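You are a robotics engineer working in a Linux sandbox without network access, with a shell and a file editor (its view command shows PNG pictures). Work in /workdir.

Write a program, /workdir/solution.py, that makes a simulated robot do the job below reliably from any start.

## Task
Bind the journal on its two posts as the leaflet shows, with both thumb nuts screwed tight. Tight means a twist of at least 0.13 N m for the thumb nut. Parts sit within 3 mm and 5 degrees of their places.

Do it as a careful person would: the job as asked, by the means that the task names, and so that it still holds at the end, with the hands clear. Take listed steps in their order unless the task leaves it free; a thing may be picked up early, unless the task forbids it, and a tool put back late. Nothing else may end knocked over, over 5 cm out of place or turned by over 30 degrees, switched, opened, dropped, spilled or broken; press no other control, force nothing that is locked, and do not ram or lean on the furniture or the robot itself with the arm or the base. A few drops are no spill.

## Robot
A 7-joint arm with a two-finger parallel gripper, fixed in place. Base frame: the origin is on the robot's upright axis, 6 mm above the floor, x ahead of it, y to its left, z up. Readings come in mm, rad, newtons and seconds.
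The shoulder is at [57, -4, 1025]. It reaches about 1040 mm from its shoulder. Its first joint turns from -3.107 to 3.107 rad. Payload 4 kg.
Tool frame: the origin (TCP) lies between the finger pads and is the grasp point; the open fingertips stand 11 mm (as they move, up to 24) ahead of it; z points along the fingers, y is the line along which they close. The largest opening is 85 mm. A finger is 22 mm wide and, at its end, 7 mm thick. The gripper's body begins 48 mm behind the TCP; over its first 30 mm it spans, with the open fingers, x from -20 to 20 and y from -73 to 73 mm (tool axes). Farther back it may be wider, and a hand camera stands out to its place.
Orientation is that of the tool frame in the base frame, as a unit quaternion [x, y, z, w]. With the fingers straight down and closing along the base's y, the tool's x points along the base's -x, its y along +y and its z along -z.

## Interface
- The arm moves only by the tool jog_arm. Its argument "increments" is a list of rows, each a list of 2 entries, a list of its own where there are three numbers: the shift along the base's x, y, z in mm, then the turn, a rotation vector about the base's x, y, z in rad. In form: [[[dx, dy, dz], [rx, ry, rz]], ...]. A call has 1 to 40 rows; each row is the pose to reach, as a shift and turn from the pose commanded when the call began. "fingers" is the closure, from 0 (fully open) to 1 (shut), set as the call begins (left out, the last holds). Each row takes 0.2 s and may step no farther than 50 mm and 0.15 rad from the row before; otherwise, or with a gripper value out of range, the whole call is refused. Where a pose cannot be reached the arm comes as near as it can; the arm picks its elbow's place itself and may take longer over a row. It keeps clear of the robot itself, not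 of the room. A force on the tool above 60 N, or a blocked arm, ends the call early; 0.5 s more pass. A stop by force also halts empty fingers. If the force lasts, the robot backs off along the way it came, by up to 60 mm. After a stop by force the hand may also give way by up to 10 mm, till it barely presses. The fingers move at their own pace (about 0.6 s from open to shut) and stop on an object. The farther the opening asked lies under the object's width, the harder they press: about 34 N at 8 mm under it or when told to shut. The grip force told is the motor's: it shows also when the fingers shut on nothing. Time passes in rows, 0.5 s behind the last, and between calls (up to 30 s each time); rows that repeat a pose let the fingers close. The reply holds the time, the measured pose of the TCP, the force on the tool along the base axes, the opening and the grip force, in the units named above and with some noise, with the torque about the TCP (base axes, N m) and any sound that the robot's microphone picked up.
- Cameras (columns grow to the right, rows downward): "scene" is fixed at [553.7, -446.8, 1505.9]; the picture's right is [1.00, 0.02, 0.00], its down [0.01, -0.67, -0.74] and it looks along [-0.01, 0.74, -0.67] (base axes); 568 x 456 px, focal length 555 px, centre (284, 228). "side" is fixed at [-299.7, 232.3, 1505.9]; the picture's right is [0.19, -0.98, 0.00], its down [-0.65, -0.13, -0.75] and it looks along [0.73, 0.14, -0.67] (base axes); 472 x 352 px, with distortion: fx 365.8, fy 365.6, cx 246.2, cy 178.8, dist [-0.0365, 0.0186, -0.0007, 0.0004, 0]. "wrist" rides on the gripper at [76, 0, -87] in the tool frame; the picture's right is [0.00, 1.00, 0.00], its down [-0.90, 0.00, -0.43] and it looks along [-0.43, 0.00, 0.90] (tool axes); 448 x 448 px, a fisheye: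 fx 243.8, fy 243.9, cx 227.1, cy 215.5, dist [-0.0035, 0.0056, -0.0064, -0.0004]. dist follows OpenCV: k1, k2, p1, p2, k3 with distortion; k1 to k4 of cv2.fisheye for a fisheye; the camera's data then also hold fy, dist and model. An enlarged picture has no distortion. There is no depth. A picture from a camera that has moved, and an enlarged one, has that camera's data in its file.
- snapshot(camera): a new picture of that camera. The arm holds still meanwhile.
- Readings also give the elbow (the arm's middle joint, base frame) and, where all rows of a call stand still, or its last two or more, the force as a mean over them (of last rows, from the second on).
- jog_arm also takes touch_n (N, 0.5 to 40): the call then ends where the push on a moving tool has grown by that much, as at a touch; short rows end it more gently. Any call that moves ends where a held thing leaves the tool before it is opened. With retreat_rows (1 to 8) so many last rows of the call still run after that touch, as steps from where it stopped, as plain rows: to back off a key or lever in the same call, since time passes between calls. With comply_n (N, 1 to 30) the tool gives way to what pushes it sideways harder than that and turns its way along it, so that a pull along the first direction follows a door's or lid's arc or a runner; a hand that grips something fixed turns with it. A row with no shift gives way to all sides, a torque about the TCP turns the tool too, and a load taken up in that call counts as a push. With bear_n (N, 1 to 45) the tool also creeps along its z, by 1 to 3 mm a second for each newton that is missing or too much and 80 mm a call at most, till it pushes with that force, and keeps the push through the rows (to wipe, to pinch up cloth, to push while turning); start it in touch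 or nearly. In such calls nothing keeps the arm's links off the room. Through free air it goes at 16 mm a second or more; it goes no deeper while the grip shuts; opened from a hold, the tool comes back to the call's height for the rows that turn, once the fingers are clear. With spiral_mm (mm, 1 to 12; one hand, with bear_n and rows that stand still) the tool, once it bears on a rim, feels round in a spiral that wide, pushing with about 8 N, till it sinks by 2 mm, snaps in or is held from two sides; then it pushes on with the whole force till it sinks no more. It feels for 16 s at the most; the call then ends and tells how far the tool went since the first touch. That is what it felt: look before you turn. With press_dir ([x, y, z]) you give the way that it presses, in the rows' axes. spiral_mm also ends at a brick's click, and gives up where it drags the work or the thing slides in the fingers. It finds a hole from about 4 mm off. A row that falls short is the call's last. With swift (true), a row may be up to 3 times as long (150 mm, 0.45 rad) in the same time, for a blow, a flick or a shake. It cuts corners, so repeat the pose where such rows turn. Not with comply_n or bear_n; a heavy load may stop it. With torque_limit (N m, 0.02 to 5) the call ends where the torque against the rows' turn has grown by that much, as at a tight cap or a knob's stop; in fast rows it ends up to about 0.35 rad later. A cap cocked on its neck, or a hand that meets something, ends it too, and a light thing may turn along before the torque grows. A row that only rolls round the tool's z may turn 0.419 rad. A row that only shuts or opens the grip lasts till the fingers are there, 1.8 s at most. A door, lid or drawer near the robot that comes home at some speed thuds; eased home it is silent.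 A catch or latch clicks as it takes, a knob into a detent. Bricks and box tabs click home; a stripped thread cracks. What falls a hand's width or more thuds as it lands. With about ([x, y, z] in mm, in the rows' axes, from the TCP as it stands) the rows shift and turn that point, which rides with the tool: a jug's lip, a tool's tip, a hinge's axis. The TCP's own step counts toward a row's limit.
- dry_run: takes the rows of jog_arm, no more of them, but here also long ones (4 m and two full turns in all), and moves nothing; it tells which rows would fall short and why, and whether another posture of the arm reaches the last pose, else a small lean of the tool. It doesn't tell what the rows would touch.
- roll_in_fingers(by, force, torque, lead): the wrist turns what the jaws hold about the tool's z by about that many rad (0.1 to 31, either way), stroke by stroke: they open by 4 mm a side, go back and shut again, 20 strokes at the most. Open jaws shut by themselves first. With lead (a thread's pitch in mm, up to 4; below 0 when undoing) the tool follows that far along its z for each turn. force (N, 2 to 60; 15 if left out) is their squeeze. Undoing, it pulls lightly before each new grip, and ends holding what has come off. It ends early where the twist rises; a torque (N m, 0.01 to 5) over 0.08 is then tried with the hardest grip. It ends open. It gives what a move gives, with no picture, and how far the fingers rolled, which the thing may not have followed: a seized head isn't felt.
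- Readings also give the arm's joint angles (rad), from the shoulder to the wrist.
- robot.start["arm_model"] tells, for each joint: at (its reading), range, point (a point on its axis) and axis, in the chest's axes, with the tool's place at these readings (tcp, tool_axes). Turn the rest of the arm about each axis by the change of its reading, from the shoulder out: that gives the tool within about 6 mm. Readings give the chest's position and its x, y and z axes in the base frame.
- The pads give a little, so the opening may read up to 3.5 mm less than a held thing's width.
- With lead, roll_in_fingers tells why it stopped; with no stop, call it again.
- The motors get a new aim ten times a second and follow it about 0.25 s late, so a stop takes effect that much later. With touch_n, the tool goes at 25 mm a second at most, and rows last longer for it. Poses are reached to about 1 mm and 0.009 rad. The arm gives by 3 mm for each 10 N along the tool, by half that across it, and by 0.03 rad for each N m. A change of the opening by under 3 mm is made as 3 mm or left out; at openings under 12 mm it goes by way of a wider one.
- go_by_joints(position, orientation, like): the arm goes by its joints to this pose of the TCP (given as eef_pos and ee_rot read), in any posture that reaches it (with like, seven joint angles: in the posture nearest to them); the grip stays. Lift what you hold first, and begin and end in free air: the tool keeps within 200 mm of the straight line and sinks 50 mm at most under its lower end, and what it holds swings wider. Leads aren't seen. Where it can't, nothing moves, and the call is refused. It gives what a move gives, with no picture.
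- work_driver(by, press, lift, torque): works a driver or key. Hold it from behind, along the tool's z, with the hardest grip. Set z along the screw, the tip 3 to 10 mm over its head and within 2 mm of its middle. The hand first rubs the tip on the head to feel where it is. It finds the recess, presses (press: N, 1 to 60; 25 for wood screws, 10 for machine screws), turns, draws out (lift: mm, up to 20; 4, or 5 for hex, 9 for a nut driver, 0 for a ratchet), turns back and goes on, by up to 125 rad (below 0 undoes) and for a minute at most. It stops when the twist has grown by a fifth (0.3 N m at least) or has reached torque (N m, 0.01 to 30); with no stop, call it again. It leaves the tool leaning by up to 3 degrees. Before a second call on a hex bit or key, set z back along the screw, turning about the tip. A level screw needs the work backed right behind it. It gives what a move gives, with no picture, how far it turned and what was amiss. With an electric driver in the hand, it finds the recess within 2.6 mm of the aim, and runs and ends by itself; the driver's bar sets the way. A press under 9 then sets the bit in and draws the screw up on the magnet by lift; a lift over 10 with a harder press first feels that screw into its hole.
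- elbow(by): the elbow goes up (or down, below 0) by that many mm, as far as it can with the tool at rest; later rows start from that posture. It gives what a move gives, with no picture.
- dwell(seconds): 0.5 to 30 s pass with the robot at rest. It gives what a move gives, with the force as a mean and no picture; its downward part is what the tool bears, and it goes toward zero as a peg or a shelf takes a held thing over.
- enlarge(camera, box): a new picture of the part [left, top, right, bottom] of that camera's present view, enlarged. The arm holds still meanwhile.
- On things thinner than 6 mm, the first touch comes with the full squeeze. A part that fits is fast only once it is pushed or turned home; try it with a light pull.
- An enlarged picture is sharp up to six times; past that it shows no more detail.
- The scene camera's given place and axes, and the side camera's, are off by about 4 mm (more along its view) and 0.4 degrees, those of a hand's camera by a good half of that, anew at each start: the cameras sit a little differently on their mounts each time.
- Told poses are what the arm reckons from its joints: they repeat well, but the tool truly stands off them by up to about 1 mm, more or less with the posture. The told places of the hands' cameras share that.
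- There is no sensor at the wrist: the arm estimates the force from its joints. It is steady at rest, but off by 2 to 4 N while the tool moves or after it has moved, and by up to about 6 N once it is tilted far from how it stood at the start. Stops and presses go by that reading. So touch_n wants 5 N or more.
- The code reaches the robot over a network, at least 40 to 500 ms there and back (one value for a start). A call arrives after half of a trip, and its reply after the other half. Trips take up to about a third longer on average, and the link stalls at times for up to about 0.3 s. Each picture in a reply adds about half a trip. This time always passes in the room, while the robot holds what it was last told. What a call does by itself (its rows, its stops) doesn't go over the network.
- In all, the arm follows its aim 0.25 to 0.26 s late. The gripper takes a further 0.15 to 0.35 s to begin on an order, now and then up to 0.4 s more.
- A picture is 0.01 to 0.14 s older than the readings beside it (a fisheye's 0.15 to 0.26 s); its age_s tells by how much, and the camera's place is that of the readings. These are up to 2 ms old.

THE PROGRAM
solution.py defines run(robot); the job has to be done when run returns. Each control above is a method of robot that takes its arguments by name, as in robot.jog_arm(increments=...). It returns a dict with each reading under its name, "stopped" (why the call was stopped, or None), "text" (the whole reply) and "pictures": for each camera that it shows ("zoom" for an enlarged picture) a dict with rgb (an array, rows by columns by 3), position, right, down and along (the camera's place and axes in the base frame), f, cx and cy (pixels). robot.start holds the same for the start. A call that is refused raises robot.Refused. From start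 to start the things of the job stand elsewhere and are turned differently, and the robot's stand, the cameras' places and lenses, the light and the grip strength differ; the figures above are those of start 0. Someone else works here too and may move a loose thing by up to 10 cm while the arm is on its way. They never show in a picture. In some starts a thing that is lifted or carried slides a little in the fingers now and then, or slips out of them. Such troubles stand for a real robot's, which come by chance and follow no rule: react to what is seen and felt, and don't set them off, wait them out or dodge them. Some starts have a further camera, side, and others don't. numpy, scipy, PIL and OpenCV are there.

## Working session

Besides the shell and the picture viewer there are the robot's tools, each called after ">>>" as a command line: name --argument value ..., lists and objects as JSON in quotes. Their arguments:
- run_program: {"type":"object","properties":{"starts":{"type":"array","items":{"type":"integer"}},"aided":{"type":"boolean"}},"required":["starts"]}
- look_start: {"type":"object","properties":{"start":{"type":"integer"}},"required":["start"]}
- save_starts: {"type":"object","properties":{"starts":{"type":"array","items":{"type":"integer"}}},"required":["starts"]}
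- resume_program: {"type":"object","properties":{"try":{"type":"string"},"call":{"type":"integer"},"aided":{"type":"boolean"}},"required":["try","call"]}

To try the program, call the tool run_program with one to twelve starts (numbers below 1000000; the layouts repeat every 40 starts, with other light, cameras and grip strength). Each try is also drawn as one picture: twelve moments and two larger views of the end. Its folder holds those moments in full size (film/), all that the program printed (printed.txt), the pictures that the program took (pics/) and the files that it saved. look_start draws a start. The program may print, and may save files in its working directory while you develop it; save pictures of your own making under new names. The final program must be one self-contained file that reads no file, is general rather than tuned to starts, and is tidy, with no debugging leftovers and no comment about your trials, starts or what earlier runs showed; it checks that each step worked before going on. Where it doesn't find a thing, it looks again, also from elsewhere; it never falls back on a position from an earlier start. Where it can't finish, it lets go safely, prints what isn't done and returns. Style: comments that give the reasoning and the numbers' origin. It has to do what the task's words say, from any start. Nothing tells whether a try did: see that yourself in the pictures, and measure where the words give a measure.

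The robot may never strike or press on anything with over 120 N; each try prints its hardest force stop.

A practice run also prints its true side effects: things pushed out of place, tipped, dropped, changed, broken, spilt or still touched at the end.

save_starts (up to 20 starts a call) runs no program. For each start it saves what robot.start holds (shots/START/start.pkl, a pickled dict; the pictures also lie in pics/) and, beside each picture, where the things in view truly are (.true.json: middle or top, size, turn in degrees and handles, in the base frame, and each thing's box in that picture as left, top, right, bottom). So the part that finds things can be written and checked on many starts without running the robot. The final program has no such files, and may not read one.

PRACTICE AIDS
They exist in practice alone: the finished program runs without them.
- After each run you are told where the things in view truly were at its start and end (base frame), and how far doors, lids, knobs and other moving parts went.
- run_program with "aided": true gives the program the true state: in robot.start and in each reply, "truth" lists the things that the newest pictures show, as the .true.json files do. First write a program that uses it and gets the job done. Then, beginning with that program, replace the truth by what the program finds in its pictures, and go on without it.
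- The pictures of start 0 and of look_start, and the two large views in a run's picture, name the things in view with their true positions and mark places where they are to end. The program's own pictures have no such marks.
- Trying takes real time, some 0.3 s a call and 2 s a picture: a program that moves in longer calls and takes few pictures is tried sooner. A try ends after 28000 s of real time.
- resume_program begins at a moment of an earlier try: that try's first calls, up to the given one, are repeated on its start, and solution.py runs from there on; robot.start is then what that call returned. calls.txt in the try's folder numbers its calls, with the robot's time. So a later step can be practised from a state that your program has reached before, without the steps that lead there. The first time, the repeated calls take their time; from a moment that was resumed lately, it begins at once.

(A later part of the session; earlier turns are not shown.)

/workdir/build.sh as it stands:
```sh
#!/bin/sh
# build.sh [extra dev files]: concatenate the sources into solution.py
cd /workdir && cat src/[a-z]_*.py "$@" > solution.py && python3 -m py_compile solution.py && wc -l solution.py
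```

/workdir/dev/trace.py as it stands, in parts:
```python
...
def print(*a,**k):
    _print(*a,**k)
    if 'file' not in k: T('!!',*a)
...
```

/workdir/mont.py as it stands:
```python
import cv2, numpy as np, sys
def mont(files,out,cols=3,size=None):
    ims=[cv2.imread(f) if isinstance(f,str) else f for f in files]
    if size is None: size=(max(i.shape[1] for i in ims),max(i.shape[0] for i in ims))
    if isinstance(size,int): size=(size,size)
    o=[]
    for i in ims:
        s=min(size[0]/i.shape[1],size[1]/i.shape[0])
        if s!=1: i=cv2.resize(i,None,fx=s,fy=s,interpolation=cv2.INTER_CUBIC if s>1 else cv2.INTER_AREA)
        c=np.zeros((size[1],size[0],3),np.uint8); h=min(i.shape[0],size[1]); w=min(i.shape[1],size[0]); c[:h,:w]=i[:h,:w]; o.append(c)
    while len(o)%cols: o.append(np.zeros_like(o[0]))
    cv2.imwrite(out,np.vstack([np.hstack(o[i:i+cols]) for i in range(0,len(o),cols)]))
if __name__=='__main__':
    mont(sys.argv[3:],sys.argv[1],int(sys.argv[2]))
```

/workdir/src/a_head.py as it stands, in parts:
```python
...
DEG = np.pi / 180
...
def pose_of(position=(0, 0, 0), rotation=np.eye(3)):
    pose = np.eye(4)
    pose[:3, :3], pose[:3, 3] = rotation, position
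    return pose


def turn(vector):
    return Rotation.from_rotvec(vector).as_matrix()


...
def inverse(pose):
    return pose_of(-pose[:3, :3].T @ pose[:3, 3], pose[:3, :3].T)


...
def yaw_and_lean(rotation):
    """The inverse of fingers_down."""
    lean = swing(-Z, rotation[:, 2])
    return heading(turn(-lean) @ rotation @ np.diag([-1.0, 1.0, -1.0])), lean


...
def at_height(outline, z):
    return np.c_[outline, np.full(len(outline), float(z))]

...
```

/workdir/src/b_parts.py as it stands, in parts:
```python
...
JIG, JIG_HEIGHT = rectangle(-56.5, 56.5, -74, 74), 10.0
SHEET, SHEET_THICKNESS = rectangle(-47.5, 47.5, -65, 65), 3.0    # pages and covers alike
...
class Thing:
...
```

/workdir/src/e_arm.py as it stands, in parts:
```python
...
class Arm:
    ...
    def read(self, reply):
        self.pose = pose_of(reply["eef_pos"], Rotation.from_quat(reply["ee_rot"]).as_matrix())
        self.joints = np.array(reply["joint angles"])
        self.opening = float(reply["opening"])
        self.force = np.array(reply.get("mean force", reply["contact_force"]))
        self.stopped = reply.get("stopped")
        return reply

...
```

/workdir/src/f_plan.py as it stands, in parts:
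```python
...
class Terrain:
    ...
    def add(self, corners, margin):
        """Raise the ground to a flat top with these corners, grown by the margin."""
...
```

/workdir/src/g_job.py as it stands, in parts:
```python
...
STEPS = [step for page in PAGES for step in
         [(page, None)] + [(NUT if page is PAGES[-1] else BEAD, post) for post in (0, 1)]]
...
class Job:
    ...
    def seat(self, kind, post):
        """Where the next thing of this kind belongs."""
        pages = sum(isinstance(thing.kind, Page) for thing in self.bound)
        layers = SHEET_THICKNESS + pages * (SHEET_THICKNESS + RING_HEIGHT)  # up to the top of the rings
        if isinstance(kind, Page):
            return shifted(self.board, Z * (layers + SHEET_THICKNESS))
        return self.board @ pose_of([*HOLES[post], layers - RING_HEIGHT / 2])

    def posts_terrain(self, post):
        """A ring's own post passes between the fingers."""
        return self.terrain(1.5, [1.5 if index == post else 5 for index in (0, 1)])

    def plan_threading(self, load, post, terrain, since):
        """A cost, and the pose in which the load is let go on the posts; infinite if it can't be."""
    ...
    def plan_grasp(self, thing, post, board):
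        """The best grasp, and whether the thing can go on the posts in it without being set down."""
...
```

```bash
cd /workdir && cat src/f_plan.py && cat dev/trace.py dev/lib.py
```

```text
# ---------------------------------------------------------------------------------------- planning

@lru_cache(None)
def hand_points(opening):
    """Points on the faces of the hand that can meet something below it, denser on the fingers."""
    points = []
    for index, (low, high) in enumerate(hand_boxes(opening)):
        spacing = 2.5 if index < 4 else 5 if high[2] > -90 else 10
        xs, ys, zs = (np.linspace(a, b, int(np.ceil((b - a) / spacing)) + 1) for a, b in zip(low, high))
        points += [grid_points(xs, ys, zs[-1:]), grid_points(xs[[0, -1]], ys, zs[::-2])]
    return np.concatenate(points)


@lru_cache(None)
def body_points(kind):
    """Points on a part's underside or rims."""
    if isinstance(kind, Page):
        return grid_points(np.linspace(*SHEET[:2, 0], 20), np.linspace(*SHEET[1:3, 1], 27), [-SHEET_THICKNESS])
    return np.concatenate([at_height(polygon(kind.radius, 24), side * RING_HEIGHT / 2) for side in (-1, 1)])


class Terrain:
    """The heights of all that the hand could hit, on a 1 mm grid in the board frame. A pose that is
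    clear of it can also be reached from straight above."""
    ORIGIN, SIZE = np.array([-620, -380]), np.array([1240, 860])

    def __init__(self, board, things, margin, posts=(5, 5)):
        self.to_board = inverse(board)
        self.heights = np.full(self.SIZE[::-1], TABLE_Z, np.float32)
        self.add(at_height(BOARD, 0), margin / 2)
        self.add(at_height(JIG, JIG_HEIGHT), margin)
        self.add(LEAFLET, margin)
        for hole, post_margin in zip(HOLES, posts):
            self.add(at_height(polygon(POST_RADIUS, 8, hole), POST_HEIGHT), post_margin)
        for thing in things:
            self.add_thing(thing, margin)

    def add(self, corners, margin):
        """Raise the ground to a flat top with these corners, grown by the margin."""
        hull = cv2.convexHull(np.float32(corners[:, :2]))[:, 0]
        low = np.clip(hull.min(0) - margin - self.ORIGIN, 0, self.SIZE).astype(int)
        high = np.clip(hull.max(0) + margin - self.ORIGIN + 2, 0, self.SIZE).astype(int)
        grid = np.dstack(np.meshgrid(np.arange(low[0], high[0]), np.arange(low[1], high[1]))) + self.ORIGIN
        plane = np.linalg.lstsq(at_height(corners[:, :2], 1), corners[:, 2], rcond=None)[0]
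        top = np.where(inside(hull, grid, margin), grid @ plane[:2] + plane[2], -np.inf)
        window = self.heights[low[1]:high[1], low[0]:high[0]]
        np.maximum(window, top, out=window, casting="unsafe")

    def add_thing(self, thing, margin, ornament=True):
        pose = self.to_board @ thing.pose
        if isinstance(thing.kind, Ring):
            rims = apply(pose, body_points(thing.kind))
            self.add(at_height(rims[:, :2], rims[:, 2].max()), margin)
            return
        self.add(apply(pose, at_height(SHEET, 0)), margin)
        if ornament:
            self.add(apply(pose, at_height(thing.kind.ornament, thing.kind.height)), margin + 2)

    def under(self, local):
        cells = np.clip(np.rint(local[:, :2] - self.ORIGIN), 0, self.SIZE - 1).astype(int)
        return self.heights[cells[:, 1], cells[:, 0]]

    def clearance(self, pose, points):
        """How far the points, given in the pose's frame, are above the ground at the least."""
        local = apply(self.to_board @ pose, points)
        return float((local[:, 2] - self.under(local)).min())

    def hand_clearance(self, tool, width):
        """The same for the hand, all the way from open to shut on a thing of this width."""
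        return min(self.clearance(tool, hand_points(round(opening))) for opening in (width - 1, width + PLAY))


PLAY = 12.0      # the fingers open by this much more than a thing's width
GAP = 1.5        # the fingertips stay this far over a floor: poses are true to about 1 mm
LOOK = 65.0      # the close look is taken from this far above the grasp
HOVER = 4.0      # a part's underside waits this far over the post tips


def grips(thing):
    """The ways in which the pads can take a thing: closing direction, width, and the middle and the
    direction of the 10 mm line along which they touch it."""
    axis = thing.pose[:3, 2] * (1 if thing.pose[2, 2] >= 0 else -1)
    if isinstance(thing.kind, Page):
        middle = apply(thing.pose, [ORNAMENT_X, 0, thing.kind.height / 2])
        for angle in thing.kind.grips:
            closing = turn(Z * angle * DEG) @ X
            yield thing.pose[:3, :3] @ closing, np.ptp(thing.kind.ornament @ closing[:2]), middle, axis
        return
    # Level across its diameter, starting along the board's edge where a tilted ring leans on it.
    across = unit(np.cross(Z, axis)) if axis[2] < 0.995 else unit(np.cross(axis, thing.pose[:3, 1]))
    for angle in _ANY_WAY:
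        closing = turn(axis * angle * DEG) @ across
        if abs(closing[2]) < 0.2:
            yield closing, 2 * thing.kind.radius, thing.pose[:3, 3], axis
    if axis[2] < 0.2:
        yield axis, RING_HEIGHT, thing.pose[:3, 3], Z  # by its faces, only to fetch it into the open


def grasp_options(thing):
    """Tool axes round each grip, with the line of touch at some place across the pad. Yields a cost
    for how far that is from square and central, and the rest as for grips."""
    for closing, width, middle, line in grips(thing):
        down = unit(closing * closing[2] - Z)
        square = float(swing(down, -line) @ closing)
        leans = [lean for lean in np.arange(-42, 43, 7) * DEG if abs(lean - square) > 3 * DEG]
        for lean in leans + [square] * (abs(square) < 45 * DEG):
            along = turn(closing * lean) @ down
            cost = 12 * min(abs(lean - square), 0.7) + 6 * abs(lean)
            for way, offset in itertools.product((closing, -closing), (0, 3, -3, 5.5, -5.5, 8, -8)):
                axes = np.array([np.cross(way, along), way, along]).T
                yield cost + 0.4 * abs(offset), axes, offset, width, middle, line


def pad_overlap(tool, width, middle, line):
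    """How many mm of the line of touch lie well within the pad."""
    x, _, z = apply(inverse(tool), middle + np.outer(np.linspace(-4.5, 4.5, 10), line)).T
    return float(np.clip(np.minimum(PAD_HALF_WIDTH - np.abs(x), fingertip_z(width) - z) / 3, 0, 1).sum())


def facing_hand(kind, held):
    """A pose in the tool frame, turned over for a ring whose z points away from the hand."""
    return nudged(held, [0, 0, 0, np.pi, 0, 0]) if isinstance(kind, Ring) and held[2, 2] > 0 else held


def release_attitude(kind, held, width):
    """How to set a thing down on a flat floor so that it ends flat: a cost and the tool's axes.

    A ring falls flat from a tilt of under 60 degrees (its diameter against its height), so the tool
    needn't lean all the way, which the camera wouldn't allow. A ring held by its faces stays on its side.
    """
    if isinstance(kind, Page):
        return 0.0, held[:3, :3].T
    if abs(held[1, 2]) > 0.7:
        return 30.0, fingers_down()
    options = [(np.inf, fingers_down())]
    for lean in np.arange(-60, 61, 5) * DEG:
        axes = fingers_down(0, Y * lean)
        tilt = np.arccos(min(1.0, abs((axes @ held[:3, 2])[2])))
        drop = (apply(held, body_points(kind)) @ axes[2]).min() - (hand_points(round(width)) @ axes[2]).min() + GAP
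        if tilt < 51 * DEG and drop < 7:
            options.append((12 * tilt ** 2 + max(drop, 0) + 4 * abs(lean), axes))
    return min(options, key=lambda option: option[0])




# ---- development only: trace of the steps, and every view
import pickle as _pk, time as _tm, traceback as _tb
np.set_printoptions(precision=2,suppress=True,linewidth=200)
LOG=[]; STACK=[]; JOB=[None]; TR=open('trace.txt','w')
def T(*a): print(*a,file=TR,flush=True)
_print=print
def print(*a,**k):
    _print(*a,**k)
    if 'file' not in k: T('!!',*a)
_vi=View.__init__
def _init(self,picture,correction,opening):
    _vi(self,picture,correction,opening); self.n=len(LOG)
    p=dict(picture); p['rgb']=cv2.imencode('.jpg',p['rgb'][...,::-1],[1,97,cv2.IMWRITE_JPEG_SAMPLING_FACTOR,cv2.IMWRITE_JPEG_SAMPLING_FACTOR_444])[1]
    LOG.append(dict(picture=p,correction=correction.copy(),opening=opening,tag='/'.join(STACK[-2:]),step=len(JOB[0].bound),fits=[]))
View.__init__=_init
def _b(pose):
    B=JOB[0].board
    if B is None or pose is None: return pose
    p=inverse(B)@pose; return '%s y%.0f t%.1f'%(p[:3,3].round(1),heading(p)/DEG,min(angle_between(p[:3,2],Z),angle_between(p[:3,2],-Z))/DEG)
def _h(l): return '%s sk%.1f'%(l.held[:3,3].round(2),angle_between(l.held[:3,2],-Z)/DEG) if l else None
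_es=edge_support
SUP=[0]
def edge_support(view,model,pose,tolerance=0.3):
    r=_es(view,model,pose,tolerance)
    if len(model(apply(inverse(pose),view.eye)))>45 or model is tip_model: SUP[0]=r
    if hasattr(view,'n'): LOG[view.n]['fits'].append((edge_pixels(view,model,pose)[1].astype(np.float32),r))
    return r
_sr=search_ring
def search_ring(view,*a):
    r=_sr(view,*a)
    if r and r.evidence>5: LOG[view.n]['fits'].append((edge_pixels(view,ring_model(r.kind),r.pose)[1].astype(np.float32),r.evidence))
    return r
def _wrap(name,show=None):
    f=getattr(Job,name)
    def g(self,*a,**k):
        JOB[0]=self; STACK.append(name); t=_tm.process_time()
        try: r=f(self,*a,**k)
        finally: STACK.pop()
        if show: T('%s[c%d v%d %.1fs]'%(name,CALLS[0],len(LOG)-1,_tm.process_time()-t),show(self,r,*a,**k))
        return r
    setattr(Job,name,g)
def _things(s): return '; '.join('%s %s e%.0f'%(t.kind.name.split()[-1 if isinstance(t.kind,Ring) else 0],_b(t.pose),t.evidence) for t in s.loose)
for _n,_s in dict(
    find_board=lambda s,r:(s.board[:3,3],round(heading(s.board)/DEG,1),s.arm.correction[:3,3]),
    survey=lambda s,r,*a:'%d beads %d nuts: '%(sum(t.kind is BEAD for t in s.loose),sum(t.kind is NUT for t in s.loose))+_things(s),
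    find_pages=None,find_rings=None,
    look_closely=lambda s,r,t:'%s %s e%.0f sup%.2f %s'%(t.kind.name,_b(t.pose),t.evidence,SUP[0],'' if r is not None else 'NOT THERE'),
    plan_grasp=lambda s,r,*a:'%s held %s direct %s'%(_b(r[0]),_h(r[1]),r[2]),
    pick=lambda s,r,*a:'open %.1f q%s'%(s.arm.opening,s.arm.joints[[2,3,6]]),
    measure_load=lambda s,r:'%s sup%.2f part %s F%s'%(_h(s.load),SUP[0],_b(s.arm.pose@s.load.held),s.arm.force.round(1)),
    find_tip=lambda s,r,p:'%s sup%.2f'%(None if r is None else apply(inverse(s.board),r),SUP[0]),
    plan_spot=lambda s,r,*a:_b(r),
    set_down=lambda s,r:_b(s.loose[-1].pose),
    is_seated=lambda s,r,*a:'%s sup%.2f'%(r,SUP[0]),
    add=lambda s,r,k,p:'==== %d %s done'%(len(s.bound),k.name),
    ).items(): _wrap(_n,_s)
CALLS=[0]
class _Robot:
    def __init__(self,robot): self._r=robot; self.start=robot.start; self.Refused=robot.Refused
    def __getattr__(self,name):
        f=getattr(self._r,name)
        def g(**k):
            r=f(**k); CALLS[0]+=1
            if r.get('stopped') or name=='roll_in_fingers' or 'sound' in r['text']:
                keep=[l for l in r['text'].split('\n') if not l.startswith(('ee_rot','joint a','elbow','chest','eef_pos'))]
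                T('  call',CALLS[0],name,{a:b for a,b in k.items() if a!='increments'},' | '.join(keep))
            return r
        return g
_run=run
def run(robot):
    try: _run(_Robot(robot))
    except Exception: T(_tb.format_exc()); _print(_tb.format_exc()[-600:])
    finally:
        j=JOB[0]
        _pk.dump(dict(log=LOG,B=j.board,correction=j.arm.correction),open('log.pkl','wb'))
import glob,pickle,sys,time
sys.path.insert(0,'/workdir')
import mont
for _f in sorted(glob.glob('/workdir/src/[a-z]_*.py')): exec(compile(open(_f).read(),_f,'exec'))
np.set_printoptions(precision=2,suppress=True,linewidth=220)
def load(run):
    d=pickle.load(open(f'/workdir/runs/{run}/log.pkl','rb'))
    d['views']=[]
    for l in d['log']:
        d['views'].append(None if l['picture']['rgb'].ndim<3 else getview(l))
    return d
def draw(v,items=(),scale=1,crop=None,text=None):
    im=cv2.resize(np.ascontiguousarray(v.rgb[...,::-1]).astype(np.uint8),None,fx=scale,fy=scale,interpolation=cv2.INTER_CUBIC)
    for k,(model,pose) in enumerate(items):
        _,px,_=edge_pixels(v,model,pose)
        for p in px: cv2.circle(im,tuple(np.round(((p+.5)*scale-.5)*16).astype(int)),12,[(0,255,0),(255,0,255),(255,255,0)][k%3],-1,cv2.LINE_AA,4)
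    if crop is not None:
        c=(v.project(crop[0])*scale).astype(int); r=int(crop[1]/v.pixel_size(crop[0])*scale)
        im=cv2.getRectSubPix(im,(2*r,2*r),(float(c[0]),float(c[1])))
        im=cv2.resize(im,(300,300),interpolation=cv2.INTER_CUBIC)
    if text: cv2.putText(im,text,(3,14),0,0.5,(255,255,255),1,cv2.LINE_AA)
    return im
import colorsys
def truth_pages(d):
    return {next(p for p in PAGES if p.name.split()[0]==t['name'].split()[0]):t for t in d['truth'] if 'bead' not in t['name']}

def getview(l):
    p=dict(l['picture'])
    if p['rgb'].ndim<3: p['rgb']=cv2.imdecode(p['rgb'],1)[...,::-1]
    v=View(p,l['correction'],l['opening']); v.tag=l['tag']; return v
def show(run,idx,out='/tmp/a.png',cols=5,size=300):
    d=load(run); ims=[]
    for i in idx:
        l=d['log'][i]; im=draw(getview(l),text='%d %s %s'%(i,l['tag'].split('/')[-1],' '.join('%.2f'%f[1] for f in l['fits'][:1])))
        fits=l['fits'] if 'ring' in l['tag'] else sorted([f for f in l['fits'] if len(f[0])>0.7*max(len(g[0]) for g in l['fits'])],key=lambda f:-f[1])[:1]
        for px,_ in fits:
            for p in px: cv2.circle(im,tuple(np.round(p*16).astype(int)),14,(0,255,0),-1,cv2.LINE_AA,4)
        ims.append(im)
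    mont.mont(ims,out,cols,size)
if __name__=='__main__':
    show(sys.argv[1],[i for a in sys.argv[2].split(',') for i in (range(int(a.split('-')[0]),int(a.split('-')[-1])+1))],cols=int(sys.argv[3]) if len(sys.argv)>3 else 5,size=int(sys.argv[4]) if len(sys.argv)>4 else 300)
```

```bash
cd /workdir && cat src/g_job.py
```

```text
# ----------------------------------------------------------------------------------------- the job

STEPS = [step for page in PAGES for step in
         [(page, None)] + [(NUT if page is PAGES[-1] else BEAD, post) for post in (0, 1)]]
TOUCH = 8.0           # N; the force estimate wanders by up to 4 N while the tool moves
TIGHT = 0.2           # N m; half as much again as asked, for the error of the estimate
PITCH = 0.8           # mm; that of an M5 thread, as the posts are 5 mm thick


@dataclass(eq=False)
class Load:
    """What the fingers hold."""
    kind: object
    width: float
    held: np.ndarray      # its pose in the tool frame

    @property
    def points(self):
        return apply(self.held, body_points(self.kind))

    @property
    def underside(self):
        return SHEET_THICKNESS if isinstance(self.kind, Page) else RING_HEIGHT / 2


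class Job:
    def __init__(self, robot):
        self.arm = Arm(robot)
        self.board = None   # pose
        self.loose = []     # things known to lie about
        self.bound = []     # things on the posts
        self.load = None

    # ------------------------------------------------------------------------------------ moving

    def terrain(self, margin, posts=(5, 5)):
        return Terrain(self.board, self.loose + self.bound, margin, posts)

    def go(self, goal, pace=20, **options):
        """A straight move that has to arrive."""
        if not self.arm.move(goal, pace, **options):
            raise Setback(f"a move ended early ({self.arm.stopped or 'out of reach'})")

    def rise(self, by):
        self.go(shifted(self.arm.aim, Z * by))

    def travel(self, goal):
        """Go anywhere, no higher than needed, so that a part that slips doesn't fall far."""
        arm = self.arm
        way = arm.way_to(goal)
        poses = [way(share) for share in np.linspace(0, 1, 100)]
        lifts = np.zeros(len(poses))
        if self.board is not None:
            terrain = self.terrain(8, posts=(12, 12))
            np.maximum(terrain.heights, 15, out=terrain.heights)  # a loose thing may have been moved
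            points = hand_points(round(arm.opening))
            points = np.r_[points, self.load.points] if self.load else points
            lifts = np.array([10 - terrain.clearance(pose, points) for pose in poses]).clip(0)
            # The arm cuts corners, so it rises 20 mm early and on a slope.
            swept = np.array([apply(pose, [[0, 0, 0], [90, 0, 0]]) for pose in poses])
            gone = np.r_[0, np.linalg.norm(np.diff(swept, axis=0), axis=2).max(1).cumsum()]
            lifts = (lifts - 0.7 * (np.abs(gone - gone[:, None]) - 20).clip(0)).max(1)
        path = [shifted(pose, Z * lift) for pose, lift in zip(poses, lifts)]
        if lifts[0] > 6:
            self.go(path[0], 30)
        if not arm.follow(path + [goal] * int(lifts[-1] <= 6), 35):
            raise Setback(f"a move ended early ({arm.stopped or 'out of reach'})")
        if lifts[-1] > 6:
            self.go(goal)

    def look_from(self, eye, target):
        """Bring the camera to the eye, or as near as the arm reaches, with its axis on the target."""
        out = self.arm.outwards(target) if self.board is None else self.board[:3, 1]
        for pull in range(0, 400, 20):
            place = eye - self.arm.outwards(eye) * pull
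            along = unit(target - place)
            down = unit(along * (along @ out) - out)
            tool = pose_of(place, np.array([np.cross(down, along), down, along]).T) @ inverse(CAMERA_MOUNT)
            if self.arm.strain(tool) < 15:
                self.travel(tool)
                self.arm.raise_elbow()
                return
        raise Setback("the camera can't be brought there")

    # ----------------------------------------------------------------------------------- finding

    def find_board(self):
        """Find the jig from above, and calibrate the wrist camera on it."""
        arm = self.arm
        # The room's camera looks at the work; a table is about 750 mm high.
        scene = arm.robot.start["pictures"]["scene"]
        work = scene["position"] + scene["along"] * (755 - scene["position"][2]) / scene["along"][2]
        arm.set_opening(STROKE)
        for swivel in (0, 0.45, -0.45, 0.9, -0.9):
            out = turn(Z * swivel) @ arm.outwards(work)
            centre = np.array([*(arm.shoulder + out * 500)[:2], work[2]])
            self.board = None
            try:
                self.look_from(centre + Z * 470, centre - out * 150)
                score, board = find_jig(arm.picture_round(centre, 420), centre)
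                if score > 0.5 and self.calibrate_on(board):
                    return
            except Setback as setback:
                print(f"Looking for the jig: {setback}.")
        raise GiveUp("the jig wasn't found")

    def calibrate_on(self, board):
        arm = self.arm
        views = [arm.picture_round(board[:3, 3], 120)]
        board = slide_model(views[0], jig_model, board, 12, blur=1.5)[1]
        self.board = fit_edges(views[0], jig_model, board, (6, 4, 2, 1), (9, 9, 20, 1e-4, 1e-4, 0.2))
        if edge_support(views[0], jig_model, self.board) < 0.45:
            return False
        # Rolls show the camera's place across the tool, leans its place along it.
        out = arm.outwards(self.board[:3, 3])
        for roll, outward, sideways in ((0, 0, 0), (1.5, 0.1, 0.38), (1.5, 0.1, -0.38),
                                        (0, 0.4, 0), (-1.5, 0.1, -0.38), (-1.5, 0.1, 0.38)):
            axes = fingers_down(np.arctan2(out[1], out[0]) + np.pi + roll, np.cross(out, Z) * outward + out * sideways)
            self.travel(pose_of(apply(self.board, [5, 0, 0]) - axes @ [30, 0, 150], axes))
            views.append(arm.picture(apply(self.board, at_height(JIG * 1.12, 0))))
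        arm.correction, self.board, misfit = calibrate(views, self.board)
        return misfit < 0.8

    def survey(self, thorough=False):
        """Map the loose things anew. From over the board's front edge the camera also sees what lies
        on the table before it; a thorough survey looks from behind too, and on top of the pages."""
        self.loose = []
        here = apply(inverse(self.board), self.arm.pose[:3, 3])
        first = 200 if here[0] > 0 else -200
        lookouts = [(first, -135, -125), (-first, -135, -125)]
        lookouts += [(-first, 110, -70), (first, 110, -70)] * thorough
        for x, y, aim in lookouts:
            self.look_from(apply(self.board, [x, y, 420]), apply(self.board, [x, aim, 0]))
            tiles = [self.arm.picture(apply(self.board, at_height(rectangle(-150, 150, -120, 120) + middle, 0)))
                     for middle in itertools.product((x - 140, x + 140), (-100, 115))]
            xs, ys = np.arange(x - 285, x + 285, 1.5), np.arange(-215, 230, 1.5)
            self.find_pages(tiles, xs[::2], ys[::2], thorough)
            self.find_rings(tiles, xs, ys, thorough)

    def find_pages(self, tiles, xs, ys, thorough):
        frame = shifted(self.board, Z * 13)  # the height of an ornament on the board
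        image, covered = top_view(tiles, frame, xs, ys)
        clues = [(score, page, apply(frame, [xs[column], ys[row], 0])) for page in PAGES
                 for score, row, column in peaks(ornament_scores(image, xs[1] - xs[0], page) * covered,
                                                 0.12 if thorough else 0.25, 2, 14)]
        for _, page, ornament in sorted(clues, key=lambda clue: -clue[0]):
            known = [thing for thing in self.loose + self.bound if isinstance(thing.kind, Page)]
            if any(thing.kind is page or (thing in self.loose and np.linalg.norm(
                    apply(inverse(thing.pose), ornament)[:2]) < 40) for thing in known):
                continue
            view = self.arm.picture_round(ornament, 105)
            support, pose = search_page(view, page, ornament, 10, (15, 32) if thorough else (15,))
            if support > 0.55 and page_kind(view, pose) is page:
                self.loose.append(Thing(page, pose))

    def floors(self, point):
        """The heights in the board frame of what a ring near this point could be lying on."""
        local = apply(inverse(self.board), point)
        if inside(JIG, local, -6):
            pages = [thing for thing in self.bound if isinstance(thing.kind, Page)]
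            top = SHEET_THICKNESS + (SHEET_THICKNESS + RING_HEIGHT) * len(pages) - RING_HEIGHT * bool(pages)
            return [top, top + RING_HEIGHT]
        heights = [0.0] * int(inside(BOARD, local, 12)) + [TABLE_Z] * int(not inside(BOARD, local, -12))
        for thing in self.loose:
            if isinstance(thing.kind, Page) and inside(SHEET, apply(inverse(thing.pose), point), 3):
                heights.append(thing.pose[2, 3] - self.board[2, 3])
        return heights

    def find_rings(self, tiles, xs, ys, thorough):
        frame = shifted(self.board, Z * 5)
        image, covered = top_view(tiles, frame, xs, ys)
        grid = np.dstack(np.meshgrid(xs, ys))
        free = covered & (grid[..., 1] > TABLE_FRONT + 4) & (grid[..., 1] < LEAFLET[0, 1] - 12)
        for thing in self.loose + self.bound[::3] + [Thing(None, shifted(self.board, Z * JIG_HEIGHT))]:
            if not isinstance(thing.kind, Ring) and not thorough:
                corners = apply(thing.pose, at_height(SHEET if thing.kind else JIG, 0))
                outline = apply(inverse(frame), tiles[0].onto_plane(tiles[0].project(corners), frame[:3, 3]))
                free &= ~inside(outline[:, :2], grid, 3)
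        zooms = []
        cell = xs[1] - xs[0]
        for _, row, column in peaks(blob_scores(image, cell) * free, 0.25, 50 if thorough else 22, 16 / cell):
            point = apply(frame, [xs[column], ys[row], 0])
            around = point + at_height(polygon(22, 8), 0)
            view = next((zoom for zoom in zooms if zoom.shows(around).all()), None)
            if view is None:
                view = self.arm.picture(around)
                zooms.append(view)
            ring = search_ring(view, point, self.board, self.floors(point), 7)
            if ring and ring.evidence > 14:
                self.note_ring(ring)

    def note_ring(self, ring):
        """Add a ring to the map, unless it is known better or is one on a post."""
        if np.linalg.norm(apply(inverse(self.board), ring.pose[:3, 3])[:2] - HOLES, axis=1).min() < 9:
            return
        twins = [thing for thing in self.loose if isinstance(thing.kind, Ring)
                 and np.linalg.norm((thing.pose - ring.pose)[:2, 3]) < 13]
        if all(ring.evidence > twin.evidence for twin in twins):
            self.loose = [thing for thing in self.loose if thing not in twins] + [ring]

    def choose(self, kind):
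        """The handiest loose thing of a kind; if none is known, look again, then look harder."""
        for thorough in (False, True, None):
            things = [thing for thing in self.loose if thing.kind is kind]
            if things:
                return min(things, key=lambda thing: np.linalg.norm((thing.pose - self.board)[:2, 3])
                           + 500 * (abs(thing.pose[2, 2]) < 0.95) + 40 * max(0, 25 - thing.evidence))
            if thorough is not None:
                self.survey(thorough)
        raise GiveUp(f"no {kind.name} was found")

    def look_closely(self, thing):
        """Measure a thing anew from just above it. Returns the board's pose as it shows beside the
        thing, since its edge matters for a ring on the table; None if the thing isn't there."""
        point, board = thing.pose[:3, 3], self.board
        if isinstance(thing.kind, Page):
            view = self.arm.picture(apply(thing.pose, at_height(SHEET * 1.25, 0)))
            guess = slide_model(view, page_model(thing.kind), thing.pose, 10, thing.pose[:3, 2], 1.5)[1]
            support, pose = fit_page(view, thing.kind, guess)
            if support < 0.6:
                support, pose = search_page(view, thing.kind, apply(thing.pose, [ORNAMENT_X, 0, 10]), 20)
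            if support < 0.55 or page_kind(view, pose) is not thing.kind:
                return None
            thing.pose = pose
            return board
        for reach in (7, 22):
            view = self.arm.picture_round(point, reach + 19)
            if not inside(BOARD, apply(inverse(board), point), -20):
                board = fit_edges(view, board_model, self.board, (3, 1.5, 0.8), (2, 2, 0.01, 1e-5, 1e-5, 1e-5))
            found = search_ring(view, point, board, self.floors(point), reach)
            if found and found.evidence > 20:
                thing.kind, thing.pose, thing.evidence = found.kind, found.pose, found.evidence
                return board
        return None

    # ---------------------------------------------------------------------------------- planning

    def seat(self, kind, post):
        """Where the next thing of this kind belongs."""
        pages = sum(isinstance(thing.kind, Page) for thing in self.bound)
        layers = SHEET_THICKNESS + pages * (SHEET_THICKNESS + RING_HEIGHT)  # up to the top of the rings
        if isinstance(kind, Page):
            return shifted(self.board, Z * (layers + SHEET_THICKNESS))
        return self.board @ pose_of([*HOLES[post], layers - RING_HEIGHT / 2])

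    def posts_terrain(self, post):
        """A ring's own post passes between the fingers."""
        return self.terrain(1.5, [1.5 if index == post else 5 for index in (0, 1)])

    def plan_threading(self, load, post, terrain, since):
        """A cost, and the pose in which the load is let go on the posts; infinite if it can't be."""
        skew = angle_between(load.held[:3, 2], -Z)
        off_axis = np.hypot(*load.held[:2, 3])
        if skew > 32 * DEG or (load.kind is NUT and (skew > 4 * DEG or off_axis > 1.8)):
            return np.inf, None  # a nut is turned by rolling the tool, so it has to be held coaxially
        seat = self.seat(load.kind, post)
        to_tip = POST_HEIGHT - (seat[2, 3] - self.board[2, 3])
        is_page = isinstance(load.kind, Page)
        options = []
        for yaw in [0] if is_page else np.arange(0, 360, 15) * DEG:
            part = nudged(seat, [0, 0, 0, 0, 0, yaw])
            tool = part @ inverse(load.held)
            options.append((self.arm.strain(shifted(tool, Z * (to_tip + 20)), since), part, tool))
        best = np.inf, None
        for cost, part, tool in sorted(options, key=lambda option: option[0]):
            if cost >= best[0] or self.arm.posture(tool) is None:
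                continue
            # The palm keeps the lowest beads off their seats; they slide down the rest by themselves.
            short = max(0.0, 1 - terrain.hand_clearance(tool, load.width))
            if short > (max(to_tip - 20, 1) if load.kind is BEAD else 1):
                continue
            if is_page:
                cost += 3 * (~past_hand(apply(load.held, at_height(HOLES, 0)), load.width)).sum()
            best = min(best, (cost + 0.3 * short, shifted(part, Z * short)), key=lambda option: option[0])
< truncated lines 275-279 >
...ound if other is not thing]
        terrain, at_posts = Terrain(board, others, 2.5), self.posts_terrain(post)
        if isinstance(thing.kind, Page):
            terrain.add_thing(thing, 0, ornament=False)
        best = np.inf, None, None, False
        for cost, axes, offset, width, middle, line in sorted(grasp_options(thing), key=lambda option: option[0]):
            if cost >= best[0]:
                break
            tool = pose_of(middle - axes @ [offset, 0, fingertip_z(width) - 6], axes)
            cost += self.arm.strain(shifted(tool, Z * LOOK))
            if cost >= best[0] or self.arm.posture(tool) is None:
                continue
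            tool = shifted(tool, Z * max(0.0, GAP - terrain.hand_clearance(tool, width)))
            overlap = pad_overlap(tool, width, middle, line)
            cost += 2 * max(0.0, 7 - overlap)
            if overlap < 3.5 or cost >= best[0]:
                continue
            load = Load(thing.kind, width, facing_hand(thing.kind, inverse(tool) @ thing.pose))
            threading = self.plan_threading(load, post, at_posts, tool)[0]
            detour = 20 + release_attitude(load.kind, load.held, width)[0] if threading > 20 else np.inf
            if cost + min(threading, detour) < best[0]:
                best = cost + min(threading, detour), tool, load, threading < detour
        if best[1] is None:
            raise Setback(f"there is no way to grip the {thing.kind.name}")
        return best[1:]

    def plan_spot(self, avoid):
        """A tool pose that sets the load down on a free part of the board, within easy reach."""
        load, arm = self.load, self.arm
        is_page = isinstance(load.kind, Page)
        attitude = release_attitude(load.kind, load.held, load.width)[1]
        terrain, roomy = self.terrain(3), self.terrain(6 if is_page else 22)
        spots = at_height(grid_points(np.arange(-345, 346, 15), np.arange(-135, 136, 15)), 0)
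        spots = spots[(roomy.under(spots) <= 0) & (is_page | inside(BOARD, spots, -45))]
        places = apply(self.board, spots)
        costs = (0.01 * np.linalg.norm((places - arm.pose[:3, 3])[:, :2], axis=1)
                 + 0.03 * np.abs(np.linalg.norm((places - arm.shoulder)[:, :2], axis=1) - 500))
        for place in avoid:
            costs[np.linalg.norm((places - place)[:, :2], axis=1) < 60] = np.inf
        best = np.inf, None
        for index, yaw in itertools.product(np.argsort(costs), np.arange(0, 360, 15) * DEG):
            if costs[index] + 1 >= best[0]:
                break
            axes = turn(Z * yaw) @ attitude
            tool = pose_of(places[index] - axes @ load.held[:3, 3], axes)
            points = apply(terrain.to_board @ tool, load.points)
            if is_page and roomy.under(points).max() > 0:
                continue
            lift = max(0.5 - points[:, 2].min(), GAP - (apply(tool, hand_points(round(load.width)))
                                                       - self.board[:3, 3])[:, 2].min())
            tool = shifted(tool, Z * lift)
            cost = costs[index] + arm.strain(tool)
            if is_page:  # it is to be taken up again with the camera on the side of the holes
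                cost += arm.strain(pose_of(tool[:3, 3], fingers_down(heading(axes @ load.held[:3, :3]))), tool)
            if cost < best[0] and terrain.hand_clearance(tool, load.width) > 0.5:
                best = cost, tool
        if best[1] is None:
            raise GiveUp(f"there is no room to set the {load.kind.name} down")
        return best[1]

    # ---------------------------------------------------------------------------------- handling

    def pick(self, thing, post):
        """Take a thing up. Returns whether it can go straight on the posts; None if it isn't there,
        or is of the other kind."""
        arm, kind = self.arm, thing.kind
        tool, load, direct = self.plan_grasp(thing, post, self.board)
        for _ in range(3):
            looked_from = shifted(tool, Z * LOOK)
            if abs(arm.opening - load.width - PLAY) > 3:
                arm.set_opening(load.width + PLAY)
            self.travel(looked_from)
            board = self.look_closely(thing)
            if board is None:
                self.loose.remove(thing)
                if isinstance(kind, Page) or thing.evidence > 25:
                    raise Setback(f"the {kind.name} is no longer where it was")
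            if board is None or thing.kind is not kind:
                return None
            tool, load, direct = self.plan_grasp(thing, post, board)
            step = inverse(looked_from) @ shifted(tool, Z * LOOK)
            if np.linalg.norm(step[:3, 3]) < 15 and np.linalg.norm(turn_vector(step[:3, :3])) < 0.3:
                break
        if abs(arm.opening - load.width - PLAY) > 3:
            arm.set_opening(load.width + PLAY)
        self.travel(shifted(tool, Z * 40))
        if not arm.move(tool, 8, touch_n=TOUCH) and np.linalg.norm((arm.pose - tool)[:3, 3]) > 2.5:
            raise Setback(f"the hand met something on its way down to the {kind.name}")
        arm.set_opening(0)
        self.loose.remove(thing)
        self.load = load
        load.held = facing_hand(kind, inverse(arm.pose) @ thing.pose)
        self.check_grip()
        self.rise(30)
        self.check_grip()
        return direct

    def holding(self):
        return self.load is not None and self.arm.opening > self.load.width - 6

    def check_grip(self):
        """The opening may read up to 3.5 mm less than the width held."""
        if not self.holding() or self.arm.opening > self.load.width + 2.5:
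            raise Setback(f"the {self.load.kind.name} isn't in the fingers as planned")

    def measure_load(self):
        """See how the load sits in the fingers: it can slide along the pads and swivel between them."""
        self.check_grip()
        load, tool = self.load, self.arm.pose
        is_page, model = isinstance(load.kind, Page), model_of(load.kind)
        view = self.arm.picture(apply(tool @ load.held, body_points(load.kind) * (1.15 if is_page else 1.9)))
        pivot = pose_of([0, 0, fingertip_z(load.width) - 4])
        best = 0.0, None
        for swivel in np.array([0, 10, -10, 22, -22, 36, -36]) * DEG:
            guess = tool @ nudged(pivot, [0, 0, 0, 0, swivel, 0]) @ inverse(pivot) @ load.held
            guess = slide_model(view, model, guess, 7, tool[:3, 2], 1.0 if is_page else 0.5)[1]
            pose = fit_edges(view, model, guess, (4, 2, 1, 0.7) if is_page else (2, 1, 0.6, 0.4),
                             (4, 1, 2, 0.04, 0.2, 0.05), tool[:3, :3])
            best = max(best, (edge_support(view, model, pose, 0.35), pose), key=lambda fit: fit[0])
            if best[0] > 0.75:
                break
        if best[0] < 0.45:
            raise Setback(f"the {load.kind.name} can't be made out in the fingers")
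        load.held = facing_hand(load.kind, inverse(tool) @ best[1])

    def let_go(self):
        self.arm.set_opening(self.load.width + PLAY)
        self.load = None

    def set_down(self):
        """Put the load on a free spot, from where it can be gripped square."""
        arm, load, avoid = self.arm, self.load, []
        for _ in range(3):
            tool = self.plan_spot(avoid)
            self.travel(shifted(tool, Z * 30))
            if arm.move(tool, 8, touch_n=TOUCH) or arm.pose[2, 3] < tool[2, 3] + 3 or not self.holding():
                break
            avoid.append(tool[:3, 3])
            self.rise(30)
        pose = arm.pose @ load.held
        self.let_go()
        self.rise(40)
        if isinstance(load.kind, Ring) and abs(pose[2, 2]) > 0.5:
            pose = pose_of([*pose[:2, 3], self.board[2, 3] + RING_HEIGHT / 2], self.board[:3, :3])
        self.loose.append(Thing(load.kind, pose, evidence=50))

    def find_tip(self, post):
        """Where a post's tip is in the arm's present reckoning; None if it isn't seen."""
        guess = self.board @ pose_of([*HOLES[post], POST_HEIGHT])
        view = self.arm.picture_round(guess[:3, 3], 10)
        pose = slide_model(view, tip_model, guess, 3.5, blur=0.2)[1]
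        pose = fit_edges(view, tip_model, pose, (0.6, 0.4, 0.3), (1, 1, 0.05, 1e-4, 1e-4, 1e-4))
        return pose[:3, 3] if edge_support(view, tip_model, pose, 0.2) > 0.4 else None

    def aim_at_posts(self, post):
        """Carry the load over the posts. Returns the pose for it just above the tips, and how far
        below that it is to be let go.

        The tips are measured with the tool already turned as it will be and the camera almost plumb
        over them, so that the errors of the arm's reckoning and of the camera's mount drop out.
        """
        arm, load = self.arm, self.load
        part = self.plan_threading(load, post, self.posts_terrain(post), arm.aim)[1]
        if part is None:
            raise Setback(f"the {load.kind.name} can't be threaded in this grip")
        depth = self.board[2, 3] + POST_HEIGHT + HOVER + load.underside - part[2, 3]
        hover = shifted(part, Z * depth)
        tool = hover @ inverse(load.held)
        if post is None:
            aside = 40 * self.board[:3, 0]
        else:
            aside = (hover[:3, 3] - (tool @ CAMERA_MOUNT)[:3, 3]) * [1, 1, 0]
            aside = unit(aside) * np.clip(np.linalg.norm(aside) - 10, 30, 66)
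        self.travel(shifted(tool, aside + Z * 7))
        self.check_grip()
        posts = (0, 1) if post is None else (post,)
        tips = [(self.find_tip(index), apply(self.board, [*HOLES[index], 0])) for index in posts]
        offsets = [(tip - nominal) * [1, 1, 0] for tip, nominal in tips if tip is not None]
        if not offsets:
            raise Setback("the posts' tips aren't to be seen")
        hover = shifted(hover, np.mean(offsets, axis=0))
        if len(offsets) == 2:
            twist = (offsets[0] - offsets[1]) @ self.board[:3, 0] / np.ptp(HOLES[:, 1])
            middle = pose_of([HOLES[0, 0], 0, 0])
            hover = hover @ nudged(middle, [0, 0, 0, 0, 0, twist]) @ inverse(middle)
        return hover, depth

    def hole_offsets(self, pose):
        """From where the load's holes would be in this pose to where they are."""
        holes = at_height(HOLES, 0) if isinstance(self.load.kind, Page) else np.zeros((1, 3))
        return apply(self.arm.pose @ self.load.held, holes) - apply(pose, holes)

    def line_up(self, hover):
        """Bring the load's holes over the tips; it is measured again after each move, as it may slide."""
        for _ in range(5):
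            self.measure_load()
            part = self.arm.pose @ self.load.held
            if isinstance(self.load.kind, Ring):  # a ring's turn about its bore is free
                hover = pose_of(hover[:3, 3], level(part)[:3, :3])
            # The arm's rounding leaves up to 0.7 mm; the posts' chamfers take 1.5 mm.
            offsets = self.hole_offsets(hover)
            if (np.linalg.norm(offsets[:, :2], axis=1).max() < 0.8 and np.abs(offsets[:, 2]).max() < 1.5
                    and angle_between(part[:3, 2], Z) < 2.5 * DEG):
                return
            self.go(hover @ inverse(self.load.held), 15)
        raise Setback(f"the {self.load.kind.name} can't be lined up with the posts")

    def thread(self, post):
        """Put the load on the posts and lower it to its seat."""
        arm, load = self.arm, self.load
        hover, depth = self.aim_at_posts(post)
        for _ in range(3):
            self.line_up(hover)
            if load.kind is NUT:
                return self.screw(post)
            above, part = arm.aim, arm.pose @ load.held
            # A missed post swivels the load in the fingers before much force is felt: so look, too.
            entered = arm.move(shifted(above, -Z * (HOVER + 7)), 3, touch_n=TOUCH)
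            self.measure_load()
            if entered and self.hole_offsets(shifted(part, -Z * (HOVER + 7)))[:, 2].max() < 2.5:
                break
            self.go(above)
        else:
            raise Setback(f"the {load.kind.name} doesn't go on the posts")
        seated = shifted(above, -Z * (depth + part[2, 3] - hover[2, 3] - 0.5))
        if not arm.move(seated, 8, touch_n=TOUCH) and arm.pose[2, 3] > seated[2, 3] + 3:
            raise Setback(f"the {load.kind.name} stopped on its way down the posts ({arm.stopped})")
        self.let_go()
        self.go(shifted(above, Z * 8), 25)

    def screw(self, post):
        raise GiveUp("nuts")

    def is_seated(self, kind, post):
        """Whether the picture from where the hand is shows a thing of this kind in its place."""
        seat, model = self.seat(kind, post), model_of(kind)
        is_page = isinstance(kind, Page)
        view = self.arm.picture(apply(seat, body_points(kind) * (1.2 if is_page else 2.2)))
        pose = slide_model(view, model, seat, 2.5, blur=0.6)[1]
        pose = fit_edges(view, model, pose, (2, 1, 0.7), (2, 2, 2, 0.03, 0.03, 0.03))
        return (edge_support(view, model, pose, 0.4) > 0.5 and np.linalg.norm((pose - seat)[:3, 3]) < 3
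                and (not is_page or page_kind(view, pose) is kind))

    # --------------------------------------------------------------------------------- the steps

    def recover(self):
        """After a setback: empty the hand, get clear and map the things anew."""
        self.arm.jog([self.arm.aim] * 2)
        if self.holding():
            self.arm.move(shifted(self.arm.aim, Z * 25))
            try:
                self.measure_load()
            except Setback:
                pass
            self.set_down()
        elif self.load:
            self.let_go()
        self.survey()

    def add(self, kind, post):
        """One step of the leaflet."""
        troubled = False
        for _ in range(12):
            try:
                if troubled:
                    self.recover()
                    troubled = False
                direct = self.pick(self.choose(kind), post)
                if direct:
                    self.thread(post)
                    if not self.is_seated(kind, post):
                        raise Setback(f"the {kind.name} isn't in its place")
                    self.bound.append(Thing(kind, self.seat(kind, post)))
                    return
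                if direct is not None:
                    self.measure_load()
                    self.set_down()
            except Setback as setback:
                print(f"Step {len(self.bound) + 1}: {setback}.")
                troubled = True
        raise GiveUp(f"the {kind.name} couldn't be put on")


def run(robot):
    job = Job(robot)
    try:
        job.find_board()
        for kind, post in STEPS:
            job.add(kind, post)
        print("The journal is bound and both nuts are tight.")
    except (GiveUp, Setback, robot.Refused) as reason:
        missing = ", ".join(kind.name for kind, _ in STEPS[len(job.bound):])
        print(f"Stopped, as {reason}. Not done: {missing}.")
```

```bash
cd /workdir && sed -n 270,284p src/g_job.py; python3 dev/lib.py 013_start2 51-54 4 400; ls runs/013_start2; cat mont.py
```

```text
            if short > (max(to_tip - 20, 1) if load.kind is BEAD else 1):
                continue
            if is_page:
                cost += 3 * (~past_hand(apply(load.held, at_height(HOLES, 0)), load.width)).sum()
            best = min(best, (cost + 0.3 * short, shifted(part, Z * short)), key=lambda option: option[0])
        return best

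    def plan_grasp(self, thing, post, board):
        """The best grasp, and whether the thing can go on the posts in it without being set down."""
        others = [other for other in self.loose + self.bound if other is not thing]
        terrain, at_posts = Terrain(board, others, 2.5), self.posts_terrain(post)
        if isinstance(thing.kind, Page):
            terrain.add_thing(thing, 0, ornament=False)
        best = np.inf, None, None, False
        for cost, axes, offset, width, middle, line in sorted(grasp_options(thing), key=lambda option: option[0]):
calls.txt
film
film.png
log.pkl
pics
printed.txt
solution.py
trace.txt
import cv2, numpy as np, sys
def mont(files,out,cols=3,size=None):
    ims=[cv2.imread(f) if isinstance(f,str) else f for f in files]
    if size is None: size=(max(i.shape[1] for i in ims),max(i.shape[0] for i in ims))
    if isinstance(size,int): size=(size,size)
    o=[]
    for i in ims:
        s=min(size[0]/i.shape[1],size[1]/i.shape[0])
        if s!=1: i=cv2.resize(i,None,fx=s,fy=s,interpolation=cv2.INTER_CUBIC if s>1 else cv2.INTER_AREA)
        c=np.zeros((size[1],size[0],3),np.uint8); h=min(i.shape[0],size[1]); w=min(i.shape[1],size[0]); c[:h,:w]=i[:h,:w]; o.append(c)
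    while len(o)%cols: o.append(np.zeros_like(o[0]))
    cv2.imwrite(out,np.vstack([np.hstack(o[i:i+cols]) for i in range(0,len(o),cols)]))
if __name__=='__main__':
    mont(sys.argv[3:],sys.argv[1],int(sys.argv[2]))
```

View /tmp/a.png

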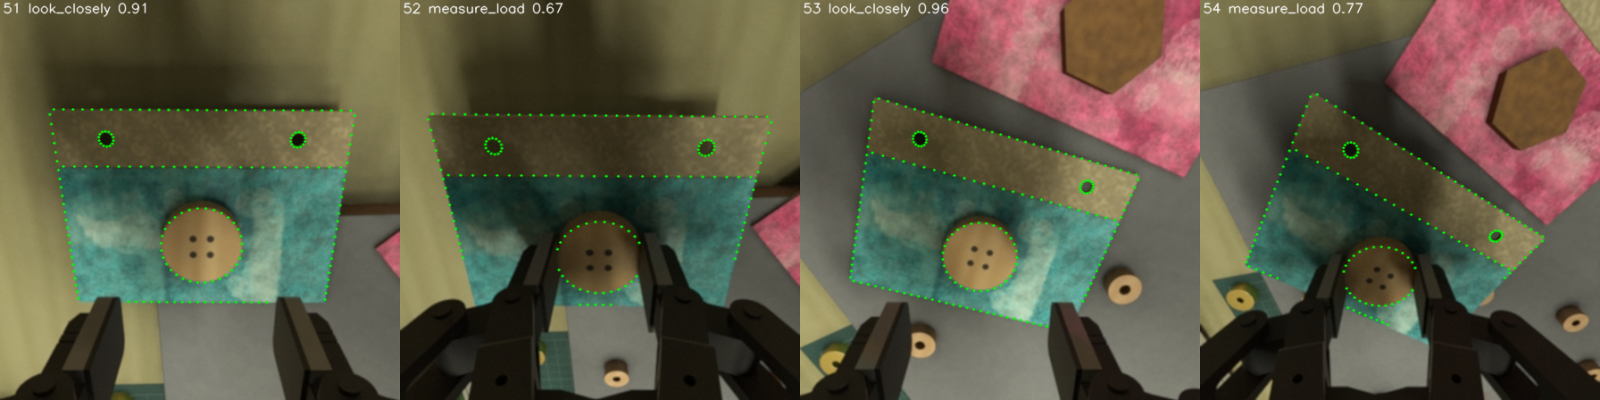

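View /workdir/start0/pics/000_scene.png

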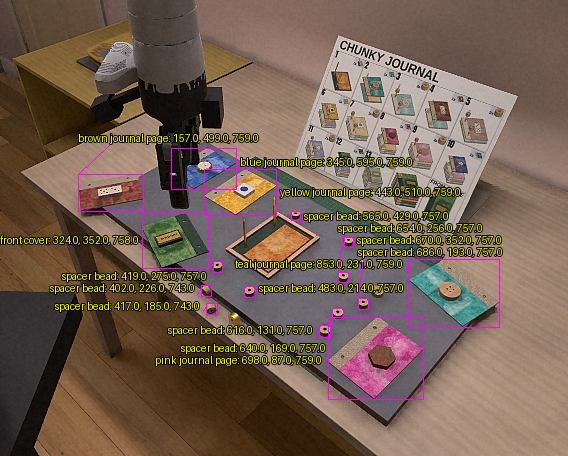

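```bash
cd /workdir && python3 - <<'E'
import re
p='src/f_plan.py'; s=open(p).read()
s=s.replace("""        self.add(at_height(JIG, JIG_HEIGHT), margin)
""","""        self.add(at_height(SHEET, SHEET_THICKNESS), 0)  # the back cover, and the jig's rails round it
        for a, b in zip(range(4), (1, 2, 3, 0)):
            self.add(at_height(np.array([JIG[a], JIG[b], SHEET[b], SHEET[a]]), JIG_HEIGHT), margin)
""")
open(p,'w').write(s)
E
cat > dev/p1.py <<'E'
from dev.lib import *
import pickle
class R:
    start=pickle.load(open('/workdir/shots/2/start.pkl','rb')) 
j=Job(R)
d=pickle.load(open('/workdir/runs/013_start2/log.pkl','rb'))
j.board=d['B']
for kind,post in STEPS:
    if isinstance(kind,Page): pose=j.board@pose_of([284.9,59.8,3],turn(Z*138*DEG))
    else: pose=j.board@pose_of([105,34,5])
    th=Thing(kind,pose); j.loose=[th]
    t=time.time()
    tool,load,direct=j.plan_grasp(th,post,j.board)
    c,part=j.plan_threading(load,post,j.posts_terrain(post),tool)
    pb=inverse(j.board)@part if part is not None else None
    tb=pb@inverse(load.held) if part is not None else None
    print(kind.name,post,direct,load.held[:3,3],round(c,1),None if pb is None else (pb[:3,3],round(yaw_and_lean(tb[:3,:3])[0]/DEG)),(inverse(j.board)@j.seat(kind,post))[2,3],round(time.time()-t,1))
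    j.bound.append(Thing(kind,j.seat(kind,post)))
E
ls shots; python3 dev/p1.py 2>&1 || PYTHONPATH=. python3 dev/p1.py
```

```text
0
1
10
11
12
13
14
15
16
17
18
19
2
3
4
5
6
7
8
9
teal page None True [ -0.   -11.5   24.42] 7.3 (array([ 0., -0.,  6.]), -90) 6.0 0.5
spacer bead 0 True [ 0.    0.   20.91] 1.1 (array([-35.5, -42. ,  14.5]), 45) 11.0 0.2
spacer bead 1 True [ 0.    0.   20.91] 1.1 (array([-35.5,  42. ,  14.5]), 45) 11.0 0.2
brown page None True [ -0.   -11.5   25.57] 7.3 (array([ 0., -0., 19.]), -90) 19.0 0.2
spacer bead 0 True [ 0.    0.   20.91] 0.1 (array([-35.5, -42. ,  24. ]), 45) 24.0 0.2
spacer bead 1 True [ 0.    0.   20.91] 0.0 (array([-35.5,  42. ,  24. ]), 45) 24.0 0.2
yellow page None True [ -0.   -11.5   24.86] 7.3 (array([ 0., -0., 32.]), -90) 32.0 0.2
spacer bead 0 True [ 0.    0.   20.91] 0.1 (array([-35.5, -42. ,  37. ]), 45) 37.0 0.2
spacer bead 1 True [ 0.    0.   20.91] 0.0 (array([-35.5,  42. ,  37. ]), 45) 37.0 0.2
pink page None True [ -0.   -11.5   24.42] 7.3 (array([ 0., -0., 45.]), -90) 45.0 0.2
spacer bead 0 True [ 0.    0.   20.91] 0.1 (array([-35.5, -42. ,  50. ]), 45) 50.0 0.2
spacer bead 1 True [ 0.    0.   20.91] 0.0 (array([-35.5,  42. ,  50. ]), 45) 50.0 0.2
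blue page None True [-8.13 -8.13 24.75] 4.3 (array([ 0., -0., 58.]), -135) 58.0 0.3
spacer bead 0 True [ 0.    0.   20.91] 0.1 (array([-35.5, -42. ,  63. ]), 45) 63.0 0.3
spacer bead 1 True [ 0.    0.   20.91] 0.0 (array([-35.5,  42. ,  63. ]), 45) 63.0 0.3
front cover None True [ -0.   -11.5   22.68] 7.3 (array([ 0., -0., 71.]), -90) 71.0 0.3
thumb nut 0 True [ 0.    0.   20.77] 0.1 (array([-35.5, -42. ,  76. ]), 45) 76.0 0.2
thumb nut 1 True [ 0.    0.   20.77] 0.0 (array([-35.5,  42. ,  76. ]), 30) 76.0 0.2
```

```bash
cd /workdir && ./build.sh dev/trace.py
```

```text
1596 solution.py
```

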